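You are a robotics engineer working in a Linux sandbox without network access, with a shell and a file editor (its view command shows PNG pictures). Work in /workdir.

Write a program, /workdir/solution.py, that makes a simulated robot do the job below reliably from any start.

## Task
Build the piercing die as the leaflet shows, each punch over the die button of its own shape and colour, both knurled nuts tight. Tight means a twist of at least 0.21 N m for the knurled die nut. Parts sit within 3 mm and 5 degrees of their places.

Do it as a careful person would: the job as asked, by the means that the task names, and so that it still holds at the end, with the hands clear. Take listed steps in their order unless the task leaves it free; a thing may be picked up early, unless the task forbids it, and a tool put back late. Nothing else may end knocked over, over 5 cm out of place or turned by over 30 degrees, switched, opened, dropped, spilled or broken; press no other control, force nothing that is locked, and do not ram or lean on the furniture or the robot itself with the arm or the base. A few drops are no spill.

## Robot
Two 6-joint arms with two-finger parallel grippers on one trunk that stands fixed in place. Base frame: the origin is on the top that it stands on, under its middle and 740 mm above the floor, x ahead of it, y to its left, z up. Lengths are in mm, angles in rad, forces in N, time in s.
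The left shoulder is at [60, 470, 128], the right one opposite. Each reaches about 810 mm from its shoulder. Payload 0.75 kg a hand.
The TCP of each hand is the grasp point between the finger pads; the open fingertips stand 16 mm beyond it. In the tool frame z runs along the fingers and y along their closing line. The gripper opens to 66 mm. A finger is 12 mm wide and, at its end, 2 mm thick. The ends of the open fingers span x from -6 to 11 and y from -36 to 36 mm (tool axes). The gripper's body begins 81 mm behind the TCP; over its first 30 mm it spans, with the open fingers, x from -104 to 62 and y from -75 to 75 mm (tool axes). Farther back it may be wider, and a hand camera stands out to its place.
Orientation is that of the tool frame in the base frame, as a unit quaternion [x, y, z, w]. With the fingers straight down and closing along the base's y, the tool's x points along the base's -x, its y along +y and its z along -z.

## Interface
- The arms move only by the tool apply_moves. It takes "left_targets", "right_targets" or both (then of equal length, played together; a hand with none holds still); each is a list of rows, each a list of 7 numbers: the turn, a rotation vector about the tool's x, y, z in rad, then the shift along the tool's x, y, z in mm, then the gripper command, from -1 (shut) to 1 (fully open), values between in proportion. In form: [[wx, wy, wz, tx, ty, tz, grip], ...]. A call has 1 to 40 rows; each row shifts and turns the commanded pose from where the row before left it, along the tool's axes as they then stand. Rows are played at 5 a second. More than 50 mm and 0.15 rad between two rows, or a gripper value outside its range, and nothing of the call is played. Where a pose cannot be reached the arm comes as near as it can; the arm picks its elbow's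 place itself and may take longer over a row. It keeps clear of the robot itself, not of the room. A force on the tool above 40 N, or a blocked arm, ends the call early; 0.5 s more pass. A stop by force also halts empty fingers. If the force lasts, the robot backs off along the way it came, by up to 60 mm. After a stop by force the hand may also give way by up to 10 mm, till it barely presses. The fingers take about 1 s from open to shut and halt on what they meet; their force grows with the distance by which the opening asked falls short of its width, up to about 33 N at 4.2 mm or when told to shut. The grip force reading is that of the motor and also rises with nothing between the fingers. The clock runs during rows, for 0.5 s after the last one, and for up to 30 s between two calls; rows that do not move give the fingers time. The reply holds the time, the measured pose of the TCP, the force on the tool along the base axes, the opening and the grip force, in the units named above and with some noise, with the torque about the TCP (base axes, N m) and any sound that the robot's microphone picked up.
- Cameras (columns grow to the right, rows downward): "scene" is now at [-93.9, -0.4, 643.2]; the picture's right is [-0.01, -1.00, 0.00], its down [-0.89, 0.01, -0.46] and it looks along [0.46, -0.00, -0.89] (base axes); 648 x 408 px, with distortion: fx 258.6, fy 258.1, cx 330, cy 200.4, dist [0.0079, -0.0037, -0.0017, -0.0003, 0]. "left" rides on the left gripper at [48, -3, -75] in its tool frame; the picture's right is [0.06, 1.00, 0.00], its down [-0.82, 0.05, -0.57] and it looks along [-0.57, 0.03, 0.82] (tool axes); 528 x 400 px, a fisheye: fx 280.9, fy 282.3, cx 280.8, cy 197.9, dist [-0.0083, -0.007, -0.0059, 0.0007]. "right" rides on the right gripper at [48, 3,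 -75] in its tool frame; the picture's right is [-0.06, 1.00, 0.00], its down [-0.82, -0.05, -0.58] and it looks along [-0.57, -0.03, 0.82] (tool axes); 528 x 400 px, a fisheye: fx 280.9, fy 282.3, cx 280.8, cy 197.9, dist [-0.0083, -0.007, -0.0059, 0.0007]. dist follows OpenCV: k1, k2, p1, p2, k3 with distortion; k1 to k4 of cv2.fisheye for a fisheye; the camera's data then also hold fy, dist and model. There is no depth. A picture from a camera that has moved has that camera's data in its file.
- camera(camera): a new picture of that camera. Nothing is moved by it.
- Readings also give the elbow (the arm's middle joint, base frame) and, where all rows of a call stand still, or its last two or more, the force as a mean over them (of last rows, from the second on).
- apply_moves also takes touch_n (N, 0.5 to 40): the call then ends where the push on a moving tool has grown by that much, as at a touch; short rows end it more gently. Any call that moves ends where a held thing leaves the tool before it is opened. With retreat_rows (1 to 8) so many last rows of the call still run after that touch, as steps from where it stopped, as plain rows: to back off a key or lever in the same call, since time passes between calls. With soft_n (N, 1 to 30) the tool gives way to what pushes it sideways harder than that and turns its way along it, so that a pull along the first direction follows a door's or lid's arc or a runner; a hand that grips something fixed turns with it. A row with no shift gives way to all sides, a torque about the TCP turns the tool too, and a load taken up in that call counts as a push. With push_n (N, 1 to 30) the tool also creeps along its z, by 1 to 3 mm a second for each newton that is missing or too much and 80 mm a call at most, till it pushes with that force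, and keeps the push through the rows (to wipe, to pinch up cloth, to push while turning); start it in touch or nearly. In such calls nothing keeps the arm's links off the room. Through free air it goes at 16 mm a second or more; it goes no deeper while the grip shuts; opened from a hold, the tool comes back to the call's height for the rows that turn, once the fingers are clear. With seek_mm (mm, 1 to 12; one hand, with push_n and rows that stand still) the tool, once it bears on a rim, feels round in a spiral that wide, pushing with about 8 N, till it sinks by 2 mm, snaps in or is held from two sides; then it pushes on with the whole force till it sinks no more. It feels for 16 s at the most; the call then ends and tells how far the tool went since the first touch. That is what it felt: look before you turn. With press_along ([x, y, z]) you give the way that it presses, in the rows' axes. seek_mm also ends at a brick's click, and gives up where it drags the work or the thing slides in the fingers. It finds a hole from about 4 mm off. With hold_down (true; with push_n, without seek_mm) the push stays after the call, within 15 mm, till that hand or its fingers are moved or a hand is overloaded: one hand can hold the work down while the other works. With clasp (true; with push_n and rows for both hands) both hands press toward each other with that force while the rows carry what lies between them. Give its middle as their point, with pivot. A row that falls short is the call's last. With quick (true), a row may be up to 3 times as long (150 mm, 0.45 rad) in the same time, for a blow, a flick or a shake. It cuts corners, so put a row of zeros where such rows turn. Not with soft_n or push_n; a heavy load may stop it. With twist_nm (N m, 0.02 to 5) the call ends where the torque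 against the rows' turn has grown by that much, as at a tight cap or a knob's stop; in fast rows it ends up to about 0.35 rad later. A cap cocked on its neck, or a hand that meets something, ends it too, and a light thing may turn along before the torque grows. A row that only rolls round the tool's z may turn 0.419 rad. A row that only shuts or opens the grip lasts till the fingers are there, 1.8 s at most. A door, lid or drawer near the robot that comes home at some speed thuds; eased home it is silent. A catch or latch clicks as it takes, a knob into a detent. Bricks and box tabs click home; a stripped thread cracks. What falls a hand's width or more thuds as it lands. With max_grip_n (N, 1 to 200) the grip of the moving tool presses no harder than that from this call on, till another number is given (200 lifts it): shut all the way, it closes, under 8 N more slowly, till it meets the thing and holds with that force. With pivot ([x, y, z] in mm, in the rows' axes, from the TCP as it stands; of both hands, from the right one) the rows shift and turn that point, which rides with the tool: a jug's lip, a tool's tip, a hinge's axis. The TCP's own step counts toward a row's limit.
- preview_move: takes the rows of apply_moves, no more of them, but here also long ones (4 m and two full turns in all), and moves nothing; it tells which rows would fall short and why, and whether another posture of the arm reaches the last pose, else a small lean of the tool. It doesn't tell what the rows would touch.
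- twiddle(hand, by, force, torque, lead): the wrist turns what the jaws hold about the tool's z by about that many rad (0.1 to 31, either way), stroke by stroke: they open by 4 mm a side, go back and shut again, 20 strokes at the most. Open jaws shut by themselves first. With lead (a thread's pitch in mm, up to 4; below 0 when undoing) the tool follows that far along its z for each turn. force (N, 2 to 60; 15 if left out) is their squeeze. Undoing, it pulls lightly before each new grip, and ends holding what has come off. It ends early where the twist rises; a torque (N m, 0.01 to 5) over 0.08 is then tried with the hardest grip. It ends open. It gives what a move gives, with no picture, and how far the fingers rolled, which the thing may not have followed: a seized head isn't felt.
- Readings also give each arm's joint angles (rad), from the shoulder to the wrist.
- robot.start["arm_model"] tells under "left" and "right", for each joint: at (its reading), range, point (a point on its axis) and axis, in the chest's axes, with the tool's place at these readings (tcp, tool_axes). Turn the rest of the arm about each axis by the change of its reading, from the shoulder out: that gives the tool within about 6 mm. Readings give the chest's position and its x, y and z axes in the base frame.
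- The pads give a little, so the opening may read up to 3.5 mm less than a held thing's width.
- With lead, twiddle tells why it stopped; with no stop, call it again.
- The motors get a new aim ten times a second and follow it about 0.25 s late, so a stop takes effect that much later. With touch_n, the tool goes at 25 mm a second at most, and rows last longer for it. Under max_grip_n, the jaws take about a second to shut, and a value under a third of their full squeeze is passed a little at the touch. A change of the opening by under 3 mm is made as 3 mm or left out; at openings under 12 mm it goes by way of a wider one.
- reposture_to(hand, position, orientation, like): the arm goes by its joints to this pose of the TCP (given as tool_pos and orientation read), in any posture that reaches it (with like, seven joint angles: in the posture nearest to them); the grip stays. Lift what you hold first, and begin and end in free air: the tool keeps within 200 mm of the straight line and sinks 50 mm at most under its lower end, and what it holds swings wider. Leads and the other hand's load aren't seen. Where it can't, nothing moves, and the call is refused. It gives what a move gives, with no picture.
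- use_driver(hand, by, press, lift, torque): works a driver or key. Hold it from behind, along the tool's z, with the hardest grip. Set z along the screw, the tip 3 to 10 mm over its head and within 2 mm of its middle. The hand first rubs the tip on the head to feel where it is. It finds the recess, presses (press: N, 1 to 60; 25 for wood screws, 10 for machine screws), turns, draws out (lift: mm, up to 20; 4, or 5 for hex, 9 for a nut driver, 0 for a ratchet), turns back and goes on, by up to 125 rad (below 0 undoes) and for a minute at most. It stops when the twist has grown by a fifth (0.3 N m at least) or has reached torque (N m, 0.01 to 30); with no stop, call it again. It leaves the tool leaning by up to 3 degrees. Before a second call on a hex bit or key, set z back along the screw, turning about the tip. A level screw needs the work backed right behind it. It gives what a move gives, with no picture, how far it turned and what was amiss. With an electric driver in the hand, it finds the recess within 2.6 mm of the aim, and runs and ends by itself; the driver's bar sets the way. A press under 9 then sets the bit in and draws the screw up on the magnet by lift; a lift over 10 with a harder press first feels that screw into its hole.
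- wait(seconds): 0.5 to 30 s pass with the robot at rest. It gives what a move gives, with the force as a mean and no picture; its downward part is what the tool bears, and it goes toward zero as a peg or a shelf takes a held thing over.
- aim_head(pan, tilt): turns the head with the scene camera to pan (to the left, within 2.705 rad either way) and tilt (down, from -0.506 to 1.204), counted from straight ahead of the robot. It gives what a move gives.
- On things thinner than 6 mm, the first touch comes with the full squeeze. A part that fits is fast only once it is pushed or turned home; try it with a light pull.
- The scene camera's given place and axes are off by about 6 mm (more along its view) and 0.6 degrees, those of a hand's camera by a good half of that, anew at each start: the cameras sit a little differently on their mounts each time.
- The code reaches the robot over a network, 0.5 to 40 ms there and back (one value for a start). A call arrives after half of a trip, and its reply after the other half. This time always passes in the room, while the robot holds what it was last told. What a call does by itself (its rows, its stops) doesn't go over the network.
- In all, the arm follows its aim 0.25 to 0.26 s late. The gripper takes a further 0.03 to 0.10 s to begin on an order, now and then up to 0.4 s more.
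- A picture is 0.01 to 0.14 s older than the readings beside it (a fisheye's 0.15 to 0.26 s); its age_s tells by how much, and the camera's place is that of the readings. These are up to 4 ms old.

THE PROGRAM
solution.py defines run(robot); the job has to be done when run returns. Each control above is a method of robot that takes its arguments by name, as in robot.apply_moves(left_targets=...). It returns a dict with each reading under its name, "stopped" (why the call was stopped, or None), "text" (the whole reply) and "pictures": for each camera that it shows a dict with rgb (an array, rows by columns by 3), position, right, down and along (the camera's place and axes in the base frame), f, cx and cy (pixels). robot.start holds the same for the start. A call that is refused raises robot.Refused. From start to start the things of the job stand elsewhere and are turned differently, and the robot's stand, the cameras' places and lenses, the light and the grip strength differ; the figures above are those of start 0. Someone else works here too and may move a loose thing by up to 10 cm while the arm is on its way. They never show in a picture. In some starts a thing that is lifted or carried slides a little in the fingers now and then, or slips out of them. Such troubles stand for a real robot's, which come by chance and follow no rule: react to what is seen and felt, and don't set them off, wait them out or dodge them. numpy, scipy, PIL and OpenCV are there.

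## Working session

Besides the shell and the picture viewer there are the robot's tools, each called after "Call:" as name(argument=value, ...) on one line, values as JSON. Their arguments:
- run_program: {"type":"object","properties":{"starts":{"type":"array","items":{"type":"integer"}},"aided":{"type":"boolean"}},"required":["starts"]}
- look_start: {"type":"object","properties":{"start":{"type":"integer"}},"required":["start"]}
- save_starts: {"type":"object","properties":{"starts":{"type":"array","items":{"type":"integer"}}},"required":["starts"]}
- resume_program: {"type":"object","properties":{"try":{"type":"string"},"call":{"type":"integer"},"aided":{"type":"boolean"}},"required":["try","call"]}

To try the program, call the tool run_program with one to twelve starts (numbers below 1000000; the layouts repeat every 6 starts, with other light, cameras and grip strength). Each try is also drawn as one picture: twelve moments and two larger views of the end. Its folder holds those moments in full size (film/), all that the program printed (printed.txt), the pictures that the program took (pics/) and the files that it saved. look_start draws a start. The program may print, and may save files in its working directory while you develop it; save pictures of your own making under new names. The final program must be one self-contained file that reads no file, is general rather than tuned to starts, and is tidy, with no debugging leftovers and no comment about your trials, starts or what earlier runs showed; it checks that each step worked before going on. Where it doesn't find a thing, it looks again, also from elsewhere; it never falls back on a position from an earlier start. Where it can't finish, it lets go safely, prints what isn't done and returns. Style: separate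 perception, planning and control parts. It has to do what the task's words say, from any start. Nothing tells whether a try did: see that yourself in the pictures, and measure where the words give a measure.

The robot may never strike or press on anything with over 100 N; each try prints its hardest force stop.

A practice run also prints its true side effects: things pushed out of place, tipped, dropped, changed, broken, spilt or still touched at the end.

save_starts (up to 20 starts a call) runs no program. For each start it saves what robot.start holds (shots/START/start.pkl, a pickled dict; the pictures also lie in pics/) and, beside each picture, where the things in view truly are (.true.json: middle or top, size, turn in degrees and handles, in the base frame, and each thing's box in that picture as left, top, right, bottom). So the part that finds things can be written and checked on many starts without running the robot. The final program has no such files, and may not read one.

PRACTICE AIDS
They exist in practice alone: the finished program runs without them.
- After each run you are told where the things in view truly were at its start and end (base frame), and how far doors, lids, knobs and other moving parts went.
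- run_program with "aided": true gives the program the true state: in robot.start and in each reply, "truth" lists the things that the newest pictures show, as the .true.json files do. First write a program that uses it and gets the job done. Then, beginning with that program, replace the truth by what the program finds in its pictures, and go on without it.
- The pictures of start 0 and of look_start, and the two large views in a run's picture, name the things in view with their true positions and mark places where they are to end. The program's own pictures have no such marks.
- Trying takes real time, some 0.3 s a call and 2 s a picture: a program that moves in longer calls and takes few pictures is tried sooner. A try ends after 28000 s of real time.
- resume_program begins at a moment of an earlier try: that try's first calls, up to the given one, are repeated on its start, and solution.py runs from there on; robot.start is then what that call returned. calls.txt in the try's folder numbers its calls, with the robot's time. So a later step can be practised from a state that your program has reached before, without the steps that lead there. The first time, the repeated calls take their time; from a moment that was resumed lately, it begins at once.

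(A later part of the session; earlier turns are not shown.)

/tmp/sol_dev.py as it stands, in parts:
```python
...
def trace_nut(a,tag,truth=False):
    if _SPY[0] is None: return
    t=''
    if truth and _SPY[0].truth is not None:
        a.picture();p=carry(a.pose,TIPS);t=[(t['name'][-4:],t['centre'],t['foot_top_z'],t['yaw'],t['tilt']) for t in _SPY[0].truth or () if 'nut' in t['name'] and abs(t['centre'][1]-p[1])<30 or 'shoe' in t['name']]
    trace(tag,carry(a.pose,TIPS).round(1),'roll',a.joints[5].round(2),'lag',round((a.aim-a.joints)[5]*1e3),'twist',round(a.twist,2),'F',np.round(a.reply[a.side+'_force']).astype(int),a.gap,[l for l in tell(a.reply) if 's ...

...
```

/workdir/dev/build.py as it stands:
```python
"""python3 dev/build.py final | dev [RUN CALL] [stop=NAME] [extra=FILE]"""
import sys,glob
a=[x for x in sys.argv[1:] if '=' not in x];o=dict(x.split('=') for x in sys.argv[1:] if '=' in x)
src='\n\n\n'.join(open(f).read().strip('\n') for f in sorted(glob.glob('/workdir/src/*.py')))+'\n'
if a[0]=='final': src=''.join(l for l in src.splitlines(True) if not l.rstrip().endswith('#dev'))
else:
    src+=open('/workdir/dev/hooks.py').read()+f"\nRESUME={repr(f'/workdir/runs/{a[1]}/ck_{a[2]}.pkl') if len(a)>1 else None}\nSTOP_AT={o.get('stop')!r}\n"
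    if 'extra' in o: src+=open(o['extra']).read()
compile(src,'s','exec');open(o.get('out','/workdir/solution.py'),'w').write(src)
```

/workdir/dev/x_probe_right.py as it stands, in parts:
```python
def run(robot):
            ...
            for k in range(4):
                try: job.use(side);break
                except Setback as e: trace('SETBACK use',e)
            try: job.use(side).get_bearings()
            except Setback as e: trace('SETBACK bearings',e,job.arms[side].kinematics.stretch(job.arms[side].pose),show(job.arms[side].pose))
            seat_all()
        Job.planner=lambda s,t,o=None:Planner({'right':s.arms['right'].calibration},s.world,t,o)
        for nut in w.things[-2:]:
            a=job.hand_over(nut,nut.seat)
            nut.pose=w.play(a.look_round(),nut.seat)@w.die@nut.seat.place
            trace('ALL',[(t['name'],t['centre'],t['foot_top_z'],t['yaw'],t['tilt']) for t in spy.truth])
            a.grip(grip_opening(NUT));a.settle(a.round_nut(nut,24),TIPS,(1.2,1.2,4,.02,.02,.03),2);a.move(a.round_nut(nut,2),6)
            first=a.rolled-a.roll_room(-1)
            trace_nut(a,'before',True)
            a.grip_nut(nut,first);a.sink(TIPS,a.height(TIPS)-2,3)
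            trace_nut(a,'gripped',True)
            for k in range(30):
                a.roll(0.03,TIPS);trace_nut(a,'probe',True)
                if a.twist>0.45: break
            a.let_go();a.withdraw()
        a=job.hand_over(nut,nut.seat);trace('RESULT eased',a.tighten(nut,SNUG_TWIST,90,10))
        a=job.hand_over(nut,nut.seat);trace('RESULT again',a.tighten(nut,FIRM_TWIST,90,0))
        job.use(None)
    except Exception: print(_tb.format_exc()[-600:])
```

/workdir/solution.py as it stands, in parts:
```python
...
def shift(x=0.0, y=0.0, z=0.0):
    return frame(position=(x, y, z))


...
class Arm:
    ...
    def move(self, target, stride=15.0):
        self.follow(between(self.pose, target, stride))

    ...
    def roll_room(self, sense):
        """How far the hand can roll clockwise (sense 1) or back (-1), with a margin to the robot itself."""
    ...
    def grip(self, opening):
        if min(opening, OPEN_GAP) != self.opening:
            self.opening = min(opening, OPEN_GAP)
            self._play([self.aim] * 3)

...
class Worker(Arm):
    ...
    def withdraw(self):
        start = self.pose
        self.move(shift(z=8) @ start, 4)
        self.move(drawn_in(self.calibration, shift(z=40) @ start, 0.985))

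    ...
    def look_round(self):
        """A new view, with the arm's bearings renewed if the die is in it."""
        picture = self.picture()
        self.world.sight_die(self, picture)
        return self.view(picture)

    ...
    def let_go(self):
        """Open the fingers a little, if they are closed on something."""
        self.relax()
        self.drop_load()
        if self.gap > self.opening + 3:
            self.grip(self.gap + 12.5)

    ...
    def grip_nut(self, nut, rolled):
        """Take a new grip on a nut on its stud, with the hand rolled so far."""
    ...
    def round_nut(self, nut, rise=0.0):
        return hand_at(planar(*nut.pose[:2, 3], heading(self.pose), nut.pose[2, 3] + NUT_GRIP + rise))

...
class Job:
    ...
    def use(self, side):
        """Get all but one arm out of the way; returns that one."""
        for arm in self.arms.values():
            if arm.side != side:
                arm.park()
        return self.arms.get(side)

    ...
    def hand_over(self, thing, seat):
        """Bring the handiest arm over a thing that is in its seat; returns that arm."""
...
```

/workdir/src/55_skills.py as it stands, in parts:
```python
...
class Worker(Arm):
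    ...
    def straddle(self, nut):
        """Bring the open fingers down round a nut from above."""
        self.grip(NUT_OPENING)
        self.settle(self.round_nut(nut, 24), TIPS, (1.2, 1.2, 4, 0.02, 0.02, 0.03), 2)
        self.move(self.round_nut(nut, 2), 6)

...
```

```bash
cd /workdir/dev; python3 - <<'E'
s=open('x_probe_right.py').read()
i=s.index("            a=job.hand_over(nut,nut.seat)\n");j=s.index("        job.use(None)\n    except")
s=s[:i]+"""            a=job.hand_over(nut,nut.seat);a.look_round();a.straddle(nut);first=a.rolled-a.roll_room(-1)
            a.withdraw();a.grip(0);off=shift(22 if nut is w.things[-1] else -22,5)
            a.move(off@a.round_nut(nut,24));a.move(off@a.round_nut(nut,3),6);trace_nut(a,'probe beside',True)
            a.grip_nut(nut,first);trace_nut(a,'probe regripped',True);a.let_go();a.withdraw()
"""+s[j:]
open('x_probe_right3.py','w').write(s)
E
cd ..; python3 dev/build.py dev extra=dev/x_probe_right3.py; echo "START=59" >> solution.py
```

```text
(no output)
```

Call:
resume_program(try="040_start59", call=2193, aided=true)

```text
start 59: the program ran to its end; ended at 2694 s after 103 calls; force stops 0; side effects: none; picture: runs/051_start59/film.png
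truly, at the start (base frame, mm): die pillar middle [230.0, 305.0, 56.0], turned -90.0 degrees; die pillar middle [230.0, 267.0, 56.0], turned -90.0 degrees; round die button middle [130.0, 223.0, 10.0], turned -88.0 degrees; diamond die button middle [165.0, 109.0, 10.0], turned -118.0 degrees; cross die button middle [172.0, 165.0, 10.0], turned -122.0 degrees; bronze stripper middle [34.0, 195.0, 5.0], turned -76.0 degrees; pillar spring middle [77.0, 63.0, 23.0], turned -88.0 degrees; pillar spring middle [44.0, -78.0, 23.0], turned -71.0 degrees; punch plate middle [147.0, -305.0, 23.0], turned -75.0 degrees; round piercing punch middle [230.0, 185.0, 30.0], turned -90.0 degrees; diamond piercing punch middle [230.0, 143.0, 30.0], turned -90.0 degrees; cross piercing punch middle [230.0, 227.0, 30.0], turned -90.0 degrees; top shoe middle [270.0, -261.0, 17.0], turned -104.0 degrees; knurled die nut middle [24.0, -179.0, 10.0], turned 85.0 degrees; knurled die nut middle [29.0, -316.0, 10.0], turned 109.0 degrees; leaflet middle [472.0, -13.0, 133.0], turned -85.0 degrees
truly, at the end (base frame, mm): die pillar middle [159.0, -135.0, 55.0], turned -121.0 degrees; die pillar middle [161.0, 35.0, 55.0], turned -82.0 degrees; bronze stripper middle [160.0, -50.0, 40.0], turned -90.0 degrees; pillar spring middle [161.0, 35.0, 45.0], turned -164.0 degrees; pillar spring middle [159.0, -135.0, 45.0], turned -71.0 degrees; punch plate middle [160.0, -50.0, 90.0], turned -91.0 degrees; top shoe middle [160.0, -50.0, 105.0], turned -91.0 degrees; knurled die nut middle [161.0, 8.0, 111.0], turned -36.0 degrees; knurled die nut middle [159.0, -108.0, 110.0], turned -125.0 degrees; screw carton middle [545.0, 410.0, 30.0], turned -85.0 degrees; leaflet middle [472.0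, -13.0, 133.0], turned -85.0 degrees
```

```bash
cd /workdir; d=$(ls -d runs/*_start59 | tail -1); echo $d; grep "probe\|lost aim\|WANDER\|SETB\| gap " $d/log.txt | sed -E "s/ +/ /g; s/\.0\b//g; s/\('shoe[^)]*\), //" | cut -c1-140; python3 dev/build.py final; grep -n -E "trace[_(]|#dev|pickle|checkpoint|truth" solution.py; awk 'length($0)>120' solution.py; diff /tmp/solution_040.py solution.py; cp solution.py /tmp/solution_052.py; cp -r src /tmp/src_052
```

```text
runs/051_start59
47 probe beside [141.2 14.2 113.4] roll 1.57 lag 9 twist -0.01 F [1 3 6] 0 [(' nut', [161, 8, 111], [101, 120], -36, 0)]
48 WANDERED [-20.98 5.49 2.95]
61 gap 26.5
62 probe regripped [161.8 7.5 112.5] roll -2.51 lag 1 twist 0.05 F [ 2 10 3] 26.5 [(' nut', [161, 8, 111], [101, 120], -36, 0)]
80 probe beside [ 184.1 -103.5 115.5] roll -0.15 lag 5 twist 0.02 F [0 0 6] 0 [(' nut', [159, -108, 110], [101, 120], -125, 0)]
81 WANDERED [22.69 3.78 5.03]
95 gap 26.8
96 probe regripped [ 161.9 -106.8 112. ] roll -2.47 lag 0 twist 0.07 F [1 2 0] 26.8 [(' nut', [159, -108, 110], [101, 120], -125, 0)]
45:    sine, cosine = np.linalg.norm(skew), (np.trace(rotation) - 1) / 2
2080a2081
> NUT_OPENING = 54  # The jaws roll back round a nut so far apart; a finger that grazed its knurl would catch.
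2406a2408,2419
>     def straddle(self, nut):
>         """Bring the open fingers down round a nut from above."""
>         self.grip(NUT_OPENING)
>         self.settle(self.round_nut(nut, 24), TIPS, (1.2, 1.2, 4, 0.02, 0.02, 0.03), 2)
>         self.move(self.round_nut(nut, 2), 6)
> 
>     def stay_astride(self, nut):
>         """If the hand has wandered off a nut, lift it and come down anew."""
>         if np.linalg.norm((carry(self.pose, TIPS) - nut.middle)[:2]) > 9:
>             self.withdraw()
>             self.straddle(nut)
> 
2409a2423,2424
>         self.stay_astride(nut)
>         self.grip(NUT_OPENING)
2412a2428
>         self.stay_astride(nut)
2442,2444c2458
<         self.grip(grip_opening(NUT))
<         self.settle(self.round_nut(nut, 24), TIPS, (1.2, 1.2, 4, 0.02, 0.02, 0.03), 2)
<         self.move(self.round_nut(nut, 2), 6)
---
>         self.straddle(nut)
```

Call:
run_program(starts=[60,61,62,63,64,65,66,67,68,69,70,71])

```text
start 60: the program ran to its end; ended at 2217 s after 1850 calls; force stops 5, the hardest at 40 N; side effects: none; picture: runs/052_start60/film.png
truly, at the start (base frame, mm): die pillar middle [70.0, -305.0, 56.0], turned 90.0 degrees; die pillar middle [70.0, -267.0, 56.0], turned 90.0 degrees; round die button middle [134.0, -205.0, 10.0], turned 123.0 degrees; diamond die button middle [208.0, -89.0, 10.0], turned 66.0 degrees; cross die button middle [173.0, -305.0, 10.0], turned 85.0 degrees; bronze stripper middle [289.0, -172.0, 5.0], turned 91.0 degrees; pillar spring middle [338.0, 41.0, 23.0], turned 91.0 degrees; pillar spring middle [279.0, 132.0, 23.0], turned 81.0 degrees; punch plate middle [198.0, 310.0, 23.0], turned 90.0 degrees; round piercing punch middle [70.0, -185.0, 30.0],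 turned 90.0 degrees; diamond piercing punch middle [70.0, -143.0, 30.0], turned 90.0 degrees; cross piercing punch middle [70.0, -227.0, 30.0], turned 90.0 degrees; top shoe middle [55.0, 223.0, 17.0], turned 61.0 degrees; knurled die nut middle [268.0, 208.0, 10.0], turned -95.0 degrees; knurled die nut middle [286.0, 266.0, 10.0], turned -121.0 degrees
truly, at the end (base frame, mm): die pillar middle [140.0, 135.0, 55.0], turned -137.0 degrees; die pillar middle [140.0, -35.0, 55.0], turned 76.0 degrees; bronze stripper middle [140.0, 50.0, 40.0], turned 90.0 degrees; pillar spring middle [140.0, -35.0, 45.0], turned 60.0 degrees; pillar spring middle [140.0, 135.0, 45.0], turned 62.0 degrees; punch plate middle [140.0, 50.0, 90.0], turned 90.0 degrees; top shoe middle [140.0, 51.0, 105.0], turned 89.0 degrees; knurled die nut middle [140.0, 108.0, 110.0], turned -124.0 degrees; knurled die nut middle [140.0, -8.0, 110.0], turned 168.0 degrees
The die is built and both nuts are tight.

start 61: the program ran to its end; ended at 1742 s after 1483 calls; force stops 3, the hardest at 40 N; side effects: none; picture: runs/052_start61/film.png
truly, at the start (base frame, mm): die pillar middle [70.0, -305.0, 56.0], turned 90.0 degrees; die pillar middle [70.0, -267.0, 56.0], turned 90.0 degrees; round die button middle [179.0, -224.0, 10.0], turned 52.0 degrees; diamond die button middle [145.0, -102.0, 10.0], turned 89.0 degrees; cross die button middle [160.0, -306.0, 10.0], turned 62.0 degrees; bronze stripper middle [275.0, -155.0, 5.0], turned 86.0 degrees; pillar spring middle [163.0, -159.0, 23.0], turned 69.0 degrees; pillar spring middle [249.0, 83.0, 23.0], turned 55.0 degrees; punch plate middle [167.0, 314.0, 23.0], turned 89.0 degrees; round piercing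 punch middle [70.0, -185.0, 30.0], turned 90.0 degrees; diamond piercing punch middle [70.0, -143.0, 30.0], turned 90.0 degrees; cross piercing punch middle [70.0, -227.0, 30.0], turned 90.0 degrees; top shoe middle [70.0, 223.0, 17.0], turned 67.0 degrees; knurled die nut middle [262.0, 244.0, 10.0], turned -105.0 degrees; knurled die nut middle [332.0, 199.0, 10.0], turned -89.0 degrees
truly, at the end (base frame, mm): die pillar middle [140.0, 135.0, 55.0], turned -58.0 degrees; die pillar middle [140.0, -35.0, 55.0], turned 93.0 degrees; cross die button middle [140.0, 84.0, 22.0], turned 0.0 degrees; bronze stripper middle [140.0, 50.0, 40.0], turned 90.0 degrees; pillar spring middle [140.0, -35.0, 45.0], turned 83.0 degrees; pillar spring middle [140.0, 135.0, 45.0], turned 38.0 degrees; punch plate middle [140.0, 50.0, 90.0], turned 90.0 degrees; cross piercing punch middle [140.0, 84.0, 64.0], turned 90.0 degrees; top shoe middle [140.0, 50.0, 106.0], turned 90.0 degrees; knurled die nut middle [140.0, 108.0, 118.0], turned 130.0 degrees; knurled die nut middle [336.0, 203.0, 12.0], turned -75.0 degrees
Setback: the round punch has slipped out of the fingers.
Setback: the nut has slipped out of the fingers.
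Setback: the nut is not where it was.
Setback: the nut is not where it was.
Setback: the nut is not where it was.
Setback: the nut is not where it was.
Setback: the nut is not where it was.
Setback: the nut is not where it was.
Setback: the nut is not where it was.
Setback: the nut is not where it was.
Giving up: the nut is not where it was.
Not done: fitting the nut, tightening the nuts.

start 62: the program ran to its end; ended at 2438 s after 2014 calls; force stops 0; side effects: none; picture: runs/052_start62/film.png
truly, at the start (base frame, mm): die pillar middle [230.0, 355.0, 56.0], turned -90.0 degrees; die pillar middle [230.0, 317.0, 56.0], turned -90.0 degrees; round die button middle [163.0, 139.0, 10.0], turned -96.0 degrees; diamond die button middle [177.0, 193.0, 10.0], turned -79.0 degrees; cross die button middle [18.0, 322.0, 10.0], turned -57.0 degrees; bronze stripper middle [75.0, 268.0, 5.0], turned -95.0 degrees; pillar spring middle [69.0, 114.0, 23.0], turned -97.0 degrees; pillar spring middle [18.0, 115.0, 23.0], turned -87.0 degrees; punch plate middle [126.0, -244.0, 23.0], turned -78.0 degrees; round piercing punch middle [230.0, 235.0, 30.0], turned -90.0 degrees; diamond piercing punch middle [230.0, 193.0, 30.0], turned -90.0 degrees; cross piercing punch middle [230.0, 277.0, 30.0], turned -90.0 degrees; top shoe middle [277.0, -192.0, 17.0], turned -112.0 degrees; knurled die nut middle [-20.0, -106.0, 10.0], turned 52.0 degrees; knurled die nut middle [48.0, -305.0, 10.0], turned 84.0 degrees; screw carton middle [545.0, 460.0, 30.0], turned -85.0 degrees
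truly, at the end (base frame, mm): die pillar middle [160.0, 85.0, 55.0], turned -74.0 degrees; die pillar middle [160.0, -85.0, 55.0], turned 91.0 degrees; bronze stripper middle [160.0, 0.0, 40.0], turned -90.0 degrees; pillar spring middle [160.0, 85.0, 45.0], turned -4.0 degrees; pillar spring middle [160.0, -85.0, 45.0], turned -119.0 degrees; punch plate middle [160.0, 1.0, 90.0], turned -90.0 degrees; top shoe middle [160.0, 1.0, 105.0], turned -90.0 degrees; knurled die nut middle [159.0, -57.0, 110.0], turned -179.0 degrees; knurled die nut middle [160.0, 59.0, 110.0], turned -155.0 degrees; screw carton middle [545.0, 460.0, 30.0], turned -85.0 degrees; leaflet middle [485.0, 66.0, 133.0], turned -96.0 degrees
Setback: the nut has slipped out of the fingers.
Setback: the nut has slipped out of the fingers.
The die is built and both nuts are tight.

start 63: the program ran to its end; ended at 2186 s after 1882 calls; force stops 0; side effects: none; picture: runs/052_start63/film.png
truly, at the start (base frame, mm): die pillar middle [230.0, 355.0, 56.0], turned -90.0 degrees; die pillar middle [230.0, 317.0, 56.0], turned -90.0 degrees; round die button middle [58.0, 159.0, 10.0], turned -92.0 degrees; diamond die button middle [170.0, 209.0, 10.0], turned -110.0 degrees; cross die button middle [183.0, 268.0, 10.0], turned -85.0 degrees; bronze stripper middle [-21.0, 260.0, 5.0], turned -89.0 degrees; pillar spring middle [104.0, 166.0, 23.0], turned -75.0 degrees; pillar spring middle [71.0, 78.0, 23.0], turned -91.0 degrees; punch plate middle [147.0, -282.0, 23.0], turned -89.0 degrees; round piercing punch middle [230.0, 235.0, 30.0], turned -90.0 degrees; diamond piercing punch middle [230.0, 193.0, 30.0], turned -90.0 degrees; cross piercing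 punch middle [230.0, 277.0, 30.0], turned -90.0 degrees; top shoe middle [277.0, -211.0, 17.0], turned -76.0 degrees; knurled die nut middle [45.0, -101.0, 10.0], turned 76.0 degrees; knurled die nut middle [62.0, -266.0, 10.0], turned 110.0 degrees; screw carton middle [545.0, 460.0, 30.0], turned -85.0 degrees
truly, at the end (base frame, mm): die pillar middle [161.0, 85.0, 55.0], turned -76.0 degrees; die pillar middle [160.0, -85.0, 55.0], turned 72.0 degrees; bronze stripper middle [160.0, 0.0, 40.0], turned -90.0 degrees; pillar spring middle [161.0, 85.0, 45.0], turned -75.0 degrees; pillar spring middle [160.0, -85.0, 45.0], turned -90.0 degrees; punch plate middle [160.0, 0.0, 90.0], turned -91.0 degrees; top shoe middle [160.0, 1.0, 105.0], turned 89.0 degrees; knurled die nut middle [161.0, 58.0, 110.0], turned -157.0 degrees; knurled die nut middle [159.0, -57.0, 110.0], turned 98.0 degrees; screw carton middle [545.0, 460.0, 30.0], turned -85.0 degrees; leaflet middle [474.0, 19.0, 133.0], turned -86.0 degrees
Setback: the top shoe is not where it was.
The die is built and both nuts are tight.

start 64: the program ran to its end; ended at 2321 s after 1963 calls; force stops 0; side effects: none; picture: runs/052_start64/film.png
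truly, at the start (base frame, mm): die pillar middle [230.0, 405.0, 56.0], turned -90.0 degrees; die pillar middle [230.0, 367.0, 56.0], turned -90.0 degrees; round die button middle [176.0, 248.0, 10.0], turned -72.0 degrees; diamond die button middle [164.0, 198.0, 10.0], turned -67.0 degrees; cross die button middle [145.0, 313.0, 10.0], turned -93.0 degrees; bronze stripper middle [29.0, 299.0, 5.0], turned -118.0 degrees; pillar spring middle [51.0, 151.0, 23.0], turned -59.0 degrees; pillar spring middle [-8.0, 120.0, 23.0], turned -60.0 degrees; punch plate middle [113.0, -222.0, 23.0], turned -80.0 degrees; round piercing punch middle [230.0, 285.0, 30.0], turned -90.0 degrees; diamond piercing punch middle [230.0, 243.0, 30.0], turned -90.0 degrees; cross piercing punch middle [230.0, 327.0, 30.0], turned -90.0 degrees; top shoe middle [229.0, -262.0, 17.0], turned -80.0 degrees; knurled die nut middle [-7.0, -90.0, 10.0], turned 103.0 degrees; knurled die nut middle [-26.0, -172.0, 10.0], turned 68.0 degrees; leaflet middle [461.0, 158.0, 133.0], turned -100.0 degrees
truly, at the end (base frame, mm): die pillar middle [160.0, 135.0, 55.0], turned -105.0 degrees; die pillar middle [160.0, -35.0, 55.0], turned 165.0 degrees; bronze stripper middle [160.0, 50.0, 40.0], turned -90.0 degrees; pillar spring middle [160.0, -35.0, 45.0], turned -44.0 degrees; pillar spring middle [160.0, 136.0, 45.0], turned 45.0 degrees; punch plate middle [160.0, 51.0, 90.0], turned -90.0 degrees; top shoe middle [160.0, 50.0, 105.0], turned 90.0 degrees; knurled die nut middle [160.0, 109.0, 110.0], turned -126.0 degrees; knurled die nut middle [160.0, -7.0, 110.0], turned -95.0 degrees; leaflet middle [461.0, 158.0, 133.0], turned -100.0 degrees; screw carton middle [545.0, 510.0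, 30.0], turned -85.0 degrees
Setback: the stripper has slid too far in the fingers.
The die is built and both nuts are tight.

start 65: the program ran to its end; ended at 2184 s after 1867 calls; force stops 0; side effects: none; picture: runs/052_start65/film.png
truly, at the start (base frame, mm): die pillar middle [230.0, 305.0, 56.0], turned -90.0 degrees; die pillar middle [230.0, 267.0, 56.0], turned -90.0 degrees; round die button middle [130.0, 223.0, 10.0], turned -88.0 degrees; diamond die button middle [165.0, 110.0, 10.0], turned -118.0 degrees; cross die button middle [172.0, 165.0, 10.0], turned -122.0 degrees; bronze stripper middle [34.0, 195.0, 5.0], turned -76.0 degrees; pillar spring middle [77.0, 63.0, 23.0], turned -88.0 degrees; pillar spring middle [44.0, -78.0, 23.0], turned -71.0 degrees; punch plate middle [147.0, -305.0, 23.0], turned -75.0 degrees; round piercing punch middle [230.0, 185.0, 30.0], turned -90.0 degrees; diamond piercing punch middle [230.0, 143.0, 30.0], turned -90.0 degrees; cross piercing punch middle [230.0, 227.0, 30.0], turned -90.0 degrees; top shoe middle [270.0, -260.0, 17.0], turned -104.0 degrees; knurled die nut middle [24.0, -179.0, 10.0], turned 85.0 degrees; knurled die nut middle [29.0, -316.0, 10.0], turned 109.0 degrees; leaflet middle [472.0, -13.0, 133.0], turned -85.0 degrees
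truly, at the end (base frame, mm): die pillar middle [160.0, -135.0, 55.0], turned -120.0 degrees; die pillar middle [160.0, 35.0, 55.0], turned -90.0 degrees; bronze stripper middle [160.0, -50.0, 40.0], turned -90.0 degrees; pillar spring middle [161.0, 35.0, 45.0], turned -165.0 degrees; pillar spring middle [160.0, -135.0, 45.0], turned -69.0 degrees; punch plate middle [160.0, -50.0, 90.0], turned -90.0 degrees; top shoe middle [160.0, -51.0, 105.0], turned -90.0 degrees; knurled die nut middle [160.0, 8.0, 110.0], turned -79.0 degrees; knurled die nut middle [159.0, -108.0, 110.0], turned -74.0 degrees; screw carton middle [545.0, 410.0, 30.0], turned -85.0 degrees
The die is built and both nuts are tight.

start 66: the program ran to its end; ended at 2363 s after 1992 calls; force stops 0; side effects: none; picture: runs/052_start66/film.png
truly, at the start (base frame, mm): die pillar middle [70.0, -305.0, 56.0], turned 90.0 degrees; die pillar middle [70.0, -267.0, 56.0], turned 90.0 degrees; round die button middle [134.0, -205.0, 10.0], turned 123.0 degrees; diamond die button middle [208.0, -89.0, 10.0], turned 66.0 degrees; cross die button middle [173.0, -305.0, 10.0], turned 85.0 degrees; bronze stripper middle [289.0, -172.0, 5.0], turned 91.0 degrees; pillar spring middle [338.0, 41.0, 23.0], turned 91.0 degrees; pillar spring middle [279.0, 132.0, 23.0], turned 81.0 degrees; punch plate middle [198.0, 310.0, 23.0], turned 90.0 degrees; round piercing punch middle [70.0, -185.0, 30.0], turned 90.0 degrees; diamond piercing punch middle [70.0, -143.0, 30.0], turned 90.0 degrees; cross piercing punch middle [70.0, -227.0, 30.0], turned 90.0 degrees; top shoe middle [55.0, 223.0, 17.0], turned 61.0 degrees; knurled die nut middle [268.0, 208.0, 10.0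], turned -95.0 degrees; knurled die nut middle [286.0, 266.0, 10.0], turned -121.0 degrees
truly, at the end (base frame, mm): die pillar middle [140.0, 135.0, 55.0], turned -132.0 degrees; die pillar middle [140.0, -35.0, 55.0], turned 76.0 degrees; bronze stripper middle [140.0, 50.0, 40.0], turned 90.0 degrees; pillar spring middle [140.0, -35.0, 45.0], turned 61.0 degrees; pillar spring middle [140.0, 135.0, 45.0], turned 84.0 degrees; punch plate middle [140.0, 51.0, 90.0], turned 90.0 degrees; top shoe middle [140.0, 50.0, 105.0], turned 90.0 degrees; knurled die nut middle [140.0, -7.0, 110.0], turned -88.0 degrees; knurled die nut middle [140.0, 108.0, 110.0], turned -162.0 degrees
Setback: the spring is not where it was.
The die is built and both nuts are tight.

start 67: the program ran to its end; ended at 2242 s after 1950 calls; force stops 1, the hardest at 40 N; side effects: none; picture: runs/052_start67/film.png
truly, at the start (base frame, mm): die pillar middle [70.0, -305.0, 56.0], turned 90.0 degrees; die pillar middle [70.0, -267.0, 56.0], turned 90.0 degrees; round die button middle [179.0, -224.0, 10.0], turned 52.0 degrees; diamond die button middle [145.0, -102.0, 10.0], turned 89.0 degrees; cross die button middle [160.0, -306.0, 10.0], turned 62.0 degrees; bronze stripper middle [275.0, -155.0, 5.0], turned 86.0 degrees; pillar spring middle [163.0, -159.0, 23.0], turned 69.0 degrees; pillar spring middle [248.0, 83.0, 23.0], turned 55.0 degrees; punch plate middle [167.0, 314.0, 23.0], turned 89.0 degrees; round piercing punch middle [70.0, -185.0, 30.0], turned 90.0 degrees; diamond piercing punch middle [70.0, -143.0, 30.0], turned 90.0 degrees; cross piercing punch middle [70.0, -227.0, 30.0], turned 90.0 degrees; top shoe middle [70.0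, 223.0, 17.0], turned 67.0 degrees; knurled die nut middle [262.0, 244.0, 10.0], turned -105.0 degrees; knurled die nut middle [332.0, 200.0, 10.0], turned -89.0 degrees
truly, at the end (base frame, mm): die pillar middle [140.0, 135.0, 55.0], turned -29.0 degrees; die pillar middle [140.0, -35.0, 55.0], turned 89.0 degrees; bronze stripper middle [140.0, 50.0, 40.0], turned 90.0 degrees; pillar spring middle [140.0, -35.0, 45.0], turned 83.0 degrees; pillar spring middle [140.0, 135.0, 45.0], turned 38.0 degrees; punch plate middle [140.0, 51.0, 90.0], turned 90.0 degrees; top shoe middle [140.0, 50.0, 105.0], turned 90.0 degrees; knurled die nut middle [141.0, 109.0, 110.0], turned -139.0 degrees; knurled die nut middle [140.0, -7.0, 110.0], turned -161.0 degrees
Setback: the diamond button has slid too far in the fingers.
Setback: the cross punch has slipped out of the fingers.
The die is built and both nuts are tight.

start 68: the program ran to its end; ended at 2549 s after 2171 calls; force stops 0; side effects: none; picture: runs/052_start68/film.png
truly, at the start (base frame, mm): die pillar middle [230.0, 355.0, 56.0], turned -90.0 degrees; die pillar middle [230.0, 317.0, 56.0], turned -90.0 degrees; round die button middle [163.0, 139.0, 10.0], turned -96.0 degrees; diamond die button middle [177.0, 193.0, 10.0], turned -79.0 degrees; cross die button middle [18.0, 322.0, 10.0], turned -57.0 degrees; bronze stripper middle [75.0, 268.0, 5.0], turned -95.0 degrees; pillar spring middle [69.0, 114.0, 23.0], turned -97.0 degrees; pillar spring middle [18.0, 115.0, 23.0], turned -87.0 degrees; punch plate middle [126.0, -244.0, 23.0], turned -78.0 degrees; round piercing punch middle [230.0, 235.0, 30.0], turned -90.0 degrees; diamond piercing punch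 middle [230.0, 193.0, 30.0], turned -90.0 degrees; cross piercing punch middle [230.0, 277.0, 30.0], turned -90.0 degrees; top shoe middle [277.0, -192.0, 17.0], turned -112.0 degrees; knurled die nut middle [-20.0, -106.0, 10.0], turned 52.0 degrees; knurled die nut middle [48.0, -305.0, 10.0], turned 84.0 degrees; screw carton middle [545.0, 460.0, 30.0], turned -85.0 degrees
truly, at the end (base frame, mm): die pillar middle [161.0, 85.0, 55.0], turned -76.0 degrees; die pillar middle [160.0, -85.0, 55.0], turned 93.0 degrees; bronze stripper middle [160.0, 0.0, 40.0], turned -90.0 degrees; pillar spring middle [161.0, 85.0, 45.0], turned -144.0 degrees; pillar spring middle [160.0, -85.0, 45.0], turned -63.0 degrees; punch plate middle [160.0, 0.0, 90.0], turned -91.0 degrees; top shoe middle [160.0, 0.0, 105.0], turned -91.0 degrees; knurled die nut middle [160.0, -58.0, 110.0], turned 169.0 degrees; knurled die nut middle [161.0, 58.0, 110.0], turned -154.0 degrees; screw carton middle [545.0, 460.0, 30.0], turned -85.0 degrees; leaflet middle [485.0, 66.0, 133.0], turned -96.0 degrees
Setback: the stripper is not where it was.
The die is built and both nuts are tight.

start 69: the program ran to its end; ended at 2172 s after 1789 calls; force stops 0; side effects: none; picture: runs/052_start69/film.png
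truly, at the start (base frame, mm): die pillar middle [230.0, 355.0, 56.0], turned -90.0 degrees; die pillar middle [230.0, 317.0, 56.0], turned -90.0 degrees; round die button middle [58.0, 159.0, 10.0], turned -92.0 degrees; diamond die button middle [170.0, 209.0, 10.0], turned -110.0 degrees; cross die button middle [183.0, 268.0, 10.0], turned -85.0 degrees; bronze stripper middle [-21.0, 260.0, 5.0], turned -89.0 degrees; pillar spring middle [104.0, 166.0, 23.0], turned -75.0 degrees; pillar spring middle [71.0, 78.0, 23.0], turned -91.0 degrees; punch plate middle [147.0, -282.0, 23.0], turned -89.0 degrees; round piercing punch middle [230.0, 235.0, 30.0], turned -90.0 degrees; diamond piercing punch middle [230.0, 193.0, 30.0], turned -90.0 degrees; cross piercing punch middle [230.0, 277.0, 30.0], turned -90.0 degrees; top shoe middle [277.0, -211.0, 17.0], turned -76.0 degrees; knurled die nut middle [45.0, -101.0, 10.0], turned 76.0 degrees; knurled die nut middle [62.0, -266.0, 10.0], turned 110.0 degrees; screw carton middle [545.0, 460.0, 30.0], turned -85.0 degrees
truly, at the end (base frame, mm): die pillar middle [160.0, 85.0, 55.0], turned 103.0 degrees; die pillar middle [160.0, -85.0, 55.0], turned 74.0 degrees; bronze stripper middle [160.0, 0.0, 40.0], turned -90.0 degrees; pillar spring middle [160.0, 85.0, 45.0], turned -74.0 degrees; pillar spring middle [160.0, -85.0, 45.0], turned -90.0 degrees; punch plate middle [160.0, -1.0, 90.0], turned -90.0 degrees; top shoe middle [160.0, 0.0, 105.0], turned -90.0 degrees; knurled die nut middle [160.0, 57.0, 110.0], turned 17.0 degrees; knurled die nut middle [159.0, -59.0, 110.0], turned 89.0 degrees; screw carton middle [545.0, 460.0, 30.0], turned -85.0 degrees; leaflet middle [474.0, 19.0, 133.0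], turned -86.0 degrees
The die is built and both nuts are tight.

start 70: the program ran to its end; ended at 2662 s after 2115 calls; force stops 0; side effects: none; picture: runs/052_start70/film.png
truly, at the start (base frame, mm): die pillar middle [230.0, 405.0, 56.0], turned -90.0 degrees; die pillar middle [230.0, 367.0, 56.0], turned -90.0 degrees; round die button middle [176.0, 248.0, 10.0], turned -72.0 degrees; diamond die button middle [164.0, 198.0, 10.0], turned -67.0 degrees; cross die button middle [145.0, 313.0, 10.0], turned -93.0 degrees; bronze stripper middle [29.0, 299.0, 5.0], turned -118.0 degrees; pillar spring middle [51.0, 151.0, 23.0], turned -59.0 degrees; pillar spring middle [-8.0, 120.0, 23.0], turned -60.0 degrees; punch plate middle [113.0, -222.0, 23.0], turned -80.0 degrees; round piercing punch middle [230.0, 285.0, 30.0], turned -90.0 degrees; diamond piercing punch middle [230.0, 243.0, 30.0], turned -90.0 degrees; cross piercing punch middle [230.0, 327.0, 30.0], turned -90.0 degrees; top shoe middle [229.0, -262.0, 17.0], turned -80.0 degrees; knurled die nut middle [-7.0, -90.0, 10.0], turned 103.0 degrees; knurled die nut middle [-26.0, -172.0, 10.0], turned 68.0 degrees; leaflet middle [461.0, 158.0, 133.0], turned -100.0 degrees
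truly, at the end (base frame, mm): die pillar middle [160.0, 135.0, 55.0], turned -158.0 degrees; die pillar middle [159.0, -35.0, 55.0], turned 116.0 degrees; bronze stripper middle [160.0, 50.0, 40.0], turned -90.0 degrees; pillar spring middle [160.0, -35.0, 45.0], turned -47.0 degrees; pillar spring middle [160.0, 135.0, 45.0], turned 109.0 degrees; punch plate middle [159.0, 50.0, 90.0], turned -90.0 degrees; top shoe middle [159.0, 50.0, 105.0], turned 90.0 degrees; knurled die nut middle [159.0, 108.0, 110.0], turned 60.0 degrees; knurled die nut middle [159.0, -8.0, 110.0], turned 27.0 degrees; leaflet middle [461.0, 158.0, 133.0], turned -100.0 degrees; screw carton middle [545.0, 510.0, 30.0], turned -85.0 degrees
Setback: the stripper has slid too far in the fingers.
Setback: the nut has slipped out of the fingers.
Setback: the nut cannot be taken to its place from where it lay.
Setback: the nut cannot be taken to its place from where it lay.
The die is built and both nuts are tight.

start 71: the program ran to its end; ended at 2503 s after 2067 calls; force stops 0; side effects: none; picture: runs/052_start71/film.png
truly, at the start (base frame, mm): die pillar middle [230.0, 305.0, 56.0], turned -90.0 degrees; die pillar middle [230.0, 267.0, 56.0], turned -90.0 degrees; round die button middle [130.0, 223.0, 10.0], turned -88.0 degrees; diamond die button middle [165.0, 109.0, 10.0], turned -118.0 degrees; cross die button middle [172.0, 165.0, 10.0], turned -122.0 degrees; bronze stripper middle [34.0, 195.0, 5.0], turned -76.0 degrees; pillar spring middle [77.0, 63.0, 23.0], turned -88.0 degrees; pillar spring middle [44.0, -78.0, 23.0], turned -71.0 degrees; punch plate middle [147.0, -305.0, 23.0], turned -75.0 degrees; round piercing punch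 middle [230.0, 185.0, 30.0], turned -90.0 degrees; diamond piercing punch middle [230.0, 143.0, 30.0], turned -90.0 degrees; cross piercing punch middle [230.0, 227.0, 30.0], turned -90.0 degrees; top shoe middle [270.0, -261.0, 17.0], turned -104.0 degrees; knurled die nut middle [24.0, -179.0, 10.0], turned 85.0 degrees; knurled die nut middle [29.0, -316.0, 10.0], turned 109.0 degrees; leaflet middle [472.0, -13.0, 133.0], turned -85.0 degrees
truly, at the end (base frame, mm): die pillar middle [160.0, -135.0, 55.0], turned -121.0 degrees; die pillar middle [160.0, 35.0, 55.0], turned -89.0 degrees; bronze stripper middle [160.0, -50.0, 40.0], turned -90.0 degrees; pillar spring middle [160.0, 35.0, 45.0], turned -88.0 degrees; pillar spring middle [160.0, -135.0, 45.0], turned 32.0 degrees; punch plate middle [160.0, -50.0, 90.0], turned -90.0 degrees; top shoe middle [159.0, -50.0, 106.0], turned -90.0 degrees; knurled die nut middle [160.0, 8.0, 110.0], turned -45.0 degrees; knurled die nut middle [160.0, -108.0, 111.0], turned -179.0 degrees; screw carton middle [545.0, 410.0, 30.0], turned -85.0 degrees; leaflet middle [472.0, -13.0, 133.0], turned -85.0 degrees
Setback: the spring is not where it was.
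The die is built and both nuts are tight.
```

```bash
cd /workdir; grep -n reposture runs/052_start61/calls.txt | awk '{printf "%s(%s) ", $1,$2}' | sed 's/[0-9]*://g'; echo; ls runs/052_start61/pics | grep png | sort -n | tail -52 | tr '\n' ' '; echo; sed -n 374,381p solution.py; sed -n 405,455p solution.py; sed -n 1275,1325p solution.py; sed -n 1347,1378p solution.py
```

```text
473(553.0) 474(553.7) 476(555.6) 477(556.3) 479(558.3) 480(559.0) 883(1013.1) 884(1013.8) 1286(1479.7) 1287(1480.5) 
1355_scene.png 1358_scene.png 1361_left.png 1364_left.png 1367_left.png 1370_left.png 1375_left.png 1381_scene.png 1383_scene.png 1386_left.png 1391_left.png 1393_left.png 1399_scene.png 1401_scene.png 1404_left.png 1407_left.png 1410_left.png 1415_left.png 1421_scene.png 1423_scene.png 1426_left.png 1429_left.png 1432_left.png 1437_left.png 1443_scene.png 1445_scene.png 1448_left.png 1451_left.png 1456_left.png 1462_scene.png 1464_scene.png 1467_left.png 1470_left.png 1473_left.png 1478_left.png 1484_scene.png 1486_scene.png 1489_left.png 1492_left.png 1495_left.png 1500_left.png 1502_left.png 1508_scene.png 1510_scene.png 1513_left.png 1516_left.png 1519_left.png 1524_left.png 1530_scene.png 1532_scene.png 1535_left.png 1540_left.png 
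def nut_shape():
    shape = Shape(1.2, roughness=0.15)
    shape.rod(27.4, 7.5, 19)
    shape.rim(8.6, 19, label='bore')
    shape.rod(18, 0, 7.5, top=0)
    return shape


        shape.line(at(4.9, 1.7, 16), at(12, 17.5, -20))
        shape.hull([at(x, y, 17) for x in (-6, 6) for y in (-0.5, 2.7)]
                   + [at(x, y, -22) for x in (-20, 13.5) for y in (3.2, 19.5)]
                   + [at(x, y, -38) for x in (-26, 17) for y in (4.8, 23)])
        shape.hull([at(x, y, -38) for x in (-26, 20) for y in (4.8, 24)]
                   + [at(x, y, z) for x in (-31, 30) for y in (5.5, 27) for z in (-46, -62)])
    return shape


def toppled(degrees, height, spin=0.0):
    """The pose of a part that has fallen over, with the middle of its foot at that height."""
    return shift(z=height) @ turn(y=degrees * DEG) @ turn(z=spin * DEG)


# turns: how many equal positions a kind has about its upright axis, 0 for any.
# closings: in how many directions the jaws can close on it, 0 for any.
# width: how wide it is where the fingers take it.  tips: how high above its foot they may end, the best first.
# falls: how it may come to lie.  reversible: whether either end may be its top.
class Kind(namedtuple('Kind', 'name shape tint turns closings width tips mass falls reversible',
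                      defaults=(0, (), 0, (), False))):
    @property
    def long(self):
        return self.closings == 2

    @property
    def tall(self):
        return self.tips[0] > 20

    @property
    def keyed(self):
        """Whether it is round where it is held, yet fits only when turned the right way."""
        return bool(self.turns) and not self.closings


BASE = Kind('die base', base_shape(), 'light', 1, 0)
RACK = Kind('rack', rack_shape(), 'cream', 2, 0)
PILLAR = Kind('pillar', pillar_shape(), 'metal', 0, 0, 16, (52, 68, 84), 0.15, [toppled(90, 8)], True)
STRIPPER = Kind('stripper', stripper_shape(), 'bronze', 1, 2, 42, (2,), 0.2)
SPRING = Kind('spring', spring_shape(), 'red', 0, 0, 27, (27,), 0.05, [toppled(90, 13.5)], True)
PLATE = Kind('punch plate', punch_plate_shape(), 'light', 1, 2, 40, (2.2,), 0.3)
SHOE = Kind('top shoe', shoe_shape(), 'blue', 2, 2, 40, (2.2,), 0.3)
NUT = Kind('nut', nut_shape(), 'dark', 0, 0, 27.5, (4,), 0.04, [toppled(90, 13.8), toppled(180, 19)])
STATION_TINTS = {'round': 'yellow', 'diamond': 'dark', 'cross': 'blue'}
PUNCH_FALLS = {'round': [toppled(84, 6.8)], 'diamond': [toppled(83, 6.1, 45)],
               'cross': [toppled(85.5, 7.9), toppled(85.5, 8.1, 45)]}
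BUTTONS = {name: Kind(name + ' button', button_shape(name), tint, 4, 4, 24, (8.5,), 0.05, [toppled(90, 12)], True)
           for name, tint in STATION_TINTS.items()}
PUNCHES = {name: Kind(name + ' punch', punch_shape(name), tint, 0 if name == 'round' else 4, 0, 22, (42,), 0.05,
                      PUNCH_FALLS[name]) for name, tint in STATION_TINTS.items()}
RACK_SOCKETS = [shift(x, 0, 5) for x in (-81, -41, 0, 41, 81)]

        """Count those things on the table as lost that the head no longer sees in their places."""
        survey = Survey(view)
        for thing in self.things:
            on_table = not (thing.seat or thing.lost or self.berth(thing))
            if on_table and survey.misses(thing.kind, thing.pose, self.bodies(thing)):
                thing.lose('has been moved')

    def supports(self, thing):
        """The flat things near a small one that it may have fallen on."""
        slabs = [Thing(BASE, self.die), Thing(RACK, self.rack),
                 *(other for other in self.things if other.kind.long and not other.lost)]
        return [slab for slab in slabs if thing.kind.falls
                and (np.abs(carry(invert(slab.pose), thing.middle)) < slab.kind.shape.bounds[1] + (70, 70, 300)).all()]

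    def search(self, view, thing, wary):
        """Where in a view a lost thing might stand or lie, the likeliest first.

        If wary, only places count where the head has seen a change or can't see.
        """
        bodies, finds = self.bodies(), self.search_berth(view, thing)
        for support in [None, *self.supports(thing)]:
            survey = Survey(view, bodies, self.ground, support)
            if wary and np.allclose(view.pose, self.watch.view.pose, atol=1):
                survey.open *= self.watch.suspect
            for find in survey.candidates(thing.kind, [np.eye(4), *thing.kind.falls], 2 if support else 3):
                core = carry(find.pose, thing.kind.shape.core)
                belief = 1 - (blocked(bodies, 1e5 * UP, core) | wary & self.watch.denies(core, bodies)).mean()
                if belief > 0.55 and survey.stands_out(find):
                    finds.append(find._replace(merit=find.merit * belief * (0.7 if support else 1)))
        finds.sort(key=lambda find: -find.merit)
        return finds

    def search_berth(self, view, thing):
        """A find of a lost thing in the berth that it was last at, as a list of one or none."""
        berth = self.berth(thing)
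        if not berth:
            return []
        shape, place = thing.kind.shape, planar(*berth.place[:2, 3], heading(thing.pose), berth.place[2, 3])
        heights = [(0, 0.3), *((height, 3) for height in np.arange(4, berth.entry + 8, 8))]
        fit = simplest([locate(view, shape, shift(z=height) @ place, spread(berth.doubt, doubt, 0.02, 0.03),
                               self.near(place)) for height, doubt in heights])
        x, y, z = carry(fit.pose, shape.middle) - carry(place, shape.middle)
        find = Find(thing.kind, shift(x, y, max(0, z)) @ place, 0.6 * fit.quality, fit.quality + SURE_FIT - GOOD_FIT)
        return [find] if fit.quality > GOOD_FIT and fit.count > 20 else []

    def take_find(self, thing, pose):
        """Count a lost thing as found at pose.  How a standing punch is turned hardly shows, so that is kept."""
        if thing.kind.keyed and thing.upright and tilt(pose) < 0.3:
            pose = planar(*pose[:2, 3], heading(thing.pose), pose[2, 3])
        thing.pose, thing.lost = pose, False

    def examine(self, arm, picture, thing):
        """Find a resting thing near where it is believed to be; returns its pose as the arm reckons it, or None."""
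        kind, view, pivot = thing.kind, arm.view(picture), frame(position=thing.middle)
        size = np.ptp(carry(thing.pose, kind.shape.corners), axis=0)[:2].max()
        may_turn = bool(kind.closings) if abs(thing.pose[2, 2]) > 0.9 else True
        spins = [0.0]
        if thing.seen_by == arm.side:
            doubt = spread(1.5, 0, 0, min(0.04, 2 / size) * may_turn)
        else:
            doubt = spread(5, 0, 0, min(0.12, 8 / size) * may_turn)
            if kind.closings and thing.upright:
                spins = {1: [0.0, np.pi], 4: [0.0, -np.pi / 6, np.pi / 6]}.get(kind.turns, spins)
        covariance, others = doubt + arm.calibration.doubt(arm.joints, pivot), self.near(thing.pose, thing)
        fits = [locate(view, kind.shape, thing.pose @ turn(z=spin), covariance, others, pivot) for spin in spins]
        fit = max(fits, key=lambda fit: fit.quality + label_score(fit, 'pin', 'round', 'cross'))
        if fit.quality < GOOD_FIT:
            return None
        thing.pose, thing.seen_by = kept_level(thing.pose, fit.pose, kind.shape.middle), arm.side
        return fit.pose

    def examine_load(self, arm, picture, fresh=False):
        """Find how the held thing sits in the fingers; returns whether it shows there.

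        One picture tells depth poorly, so the simplest account that fits is taken: the thing
        has stayed, or slid straight down, or also swung about the closing line.
        """
        thing, view, tool = arm.load, arm.view(picture), arm.pose
        kind, others = thing.kind, self.near(thing.pose, thing)
        pads = carry(tool, (TIP_X, 0, TIP_Z - 4))
        pivot = planar(*pads[:2], heading(tool), pads[2])

        def account(around, across, down, swing):
```

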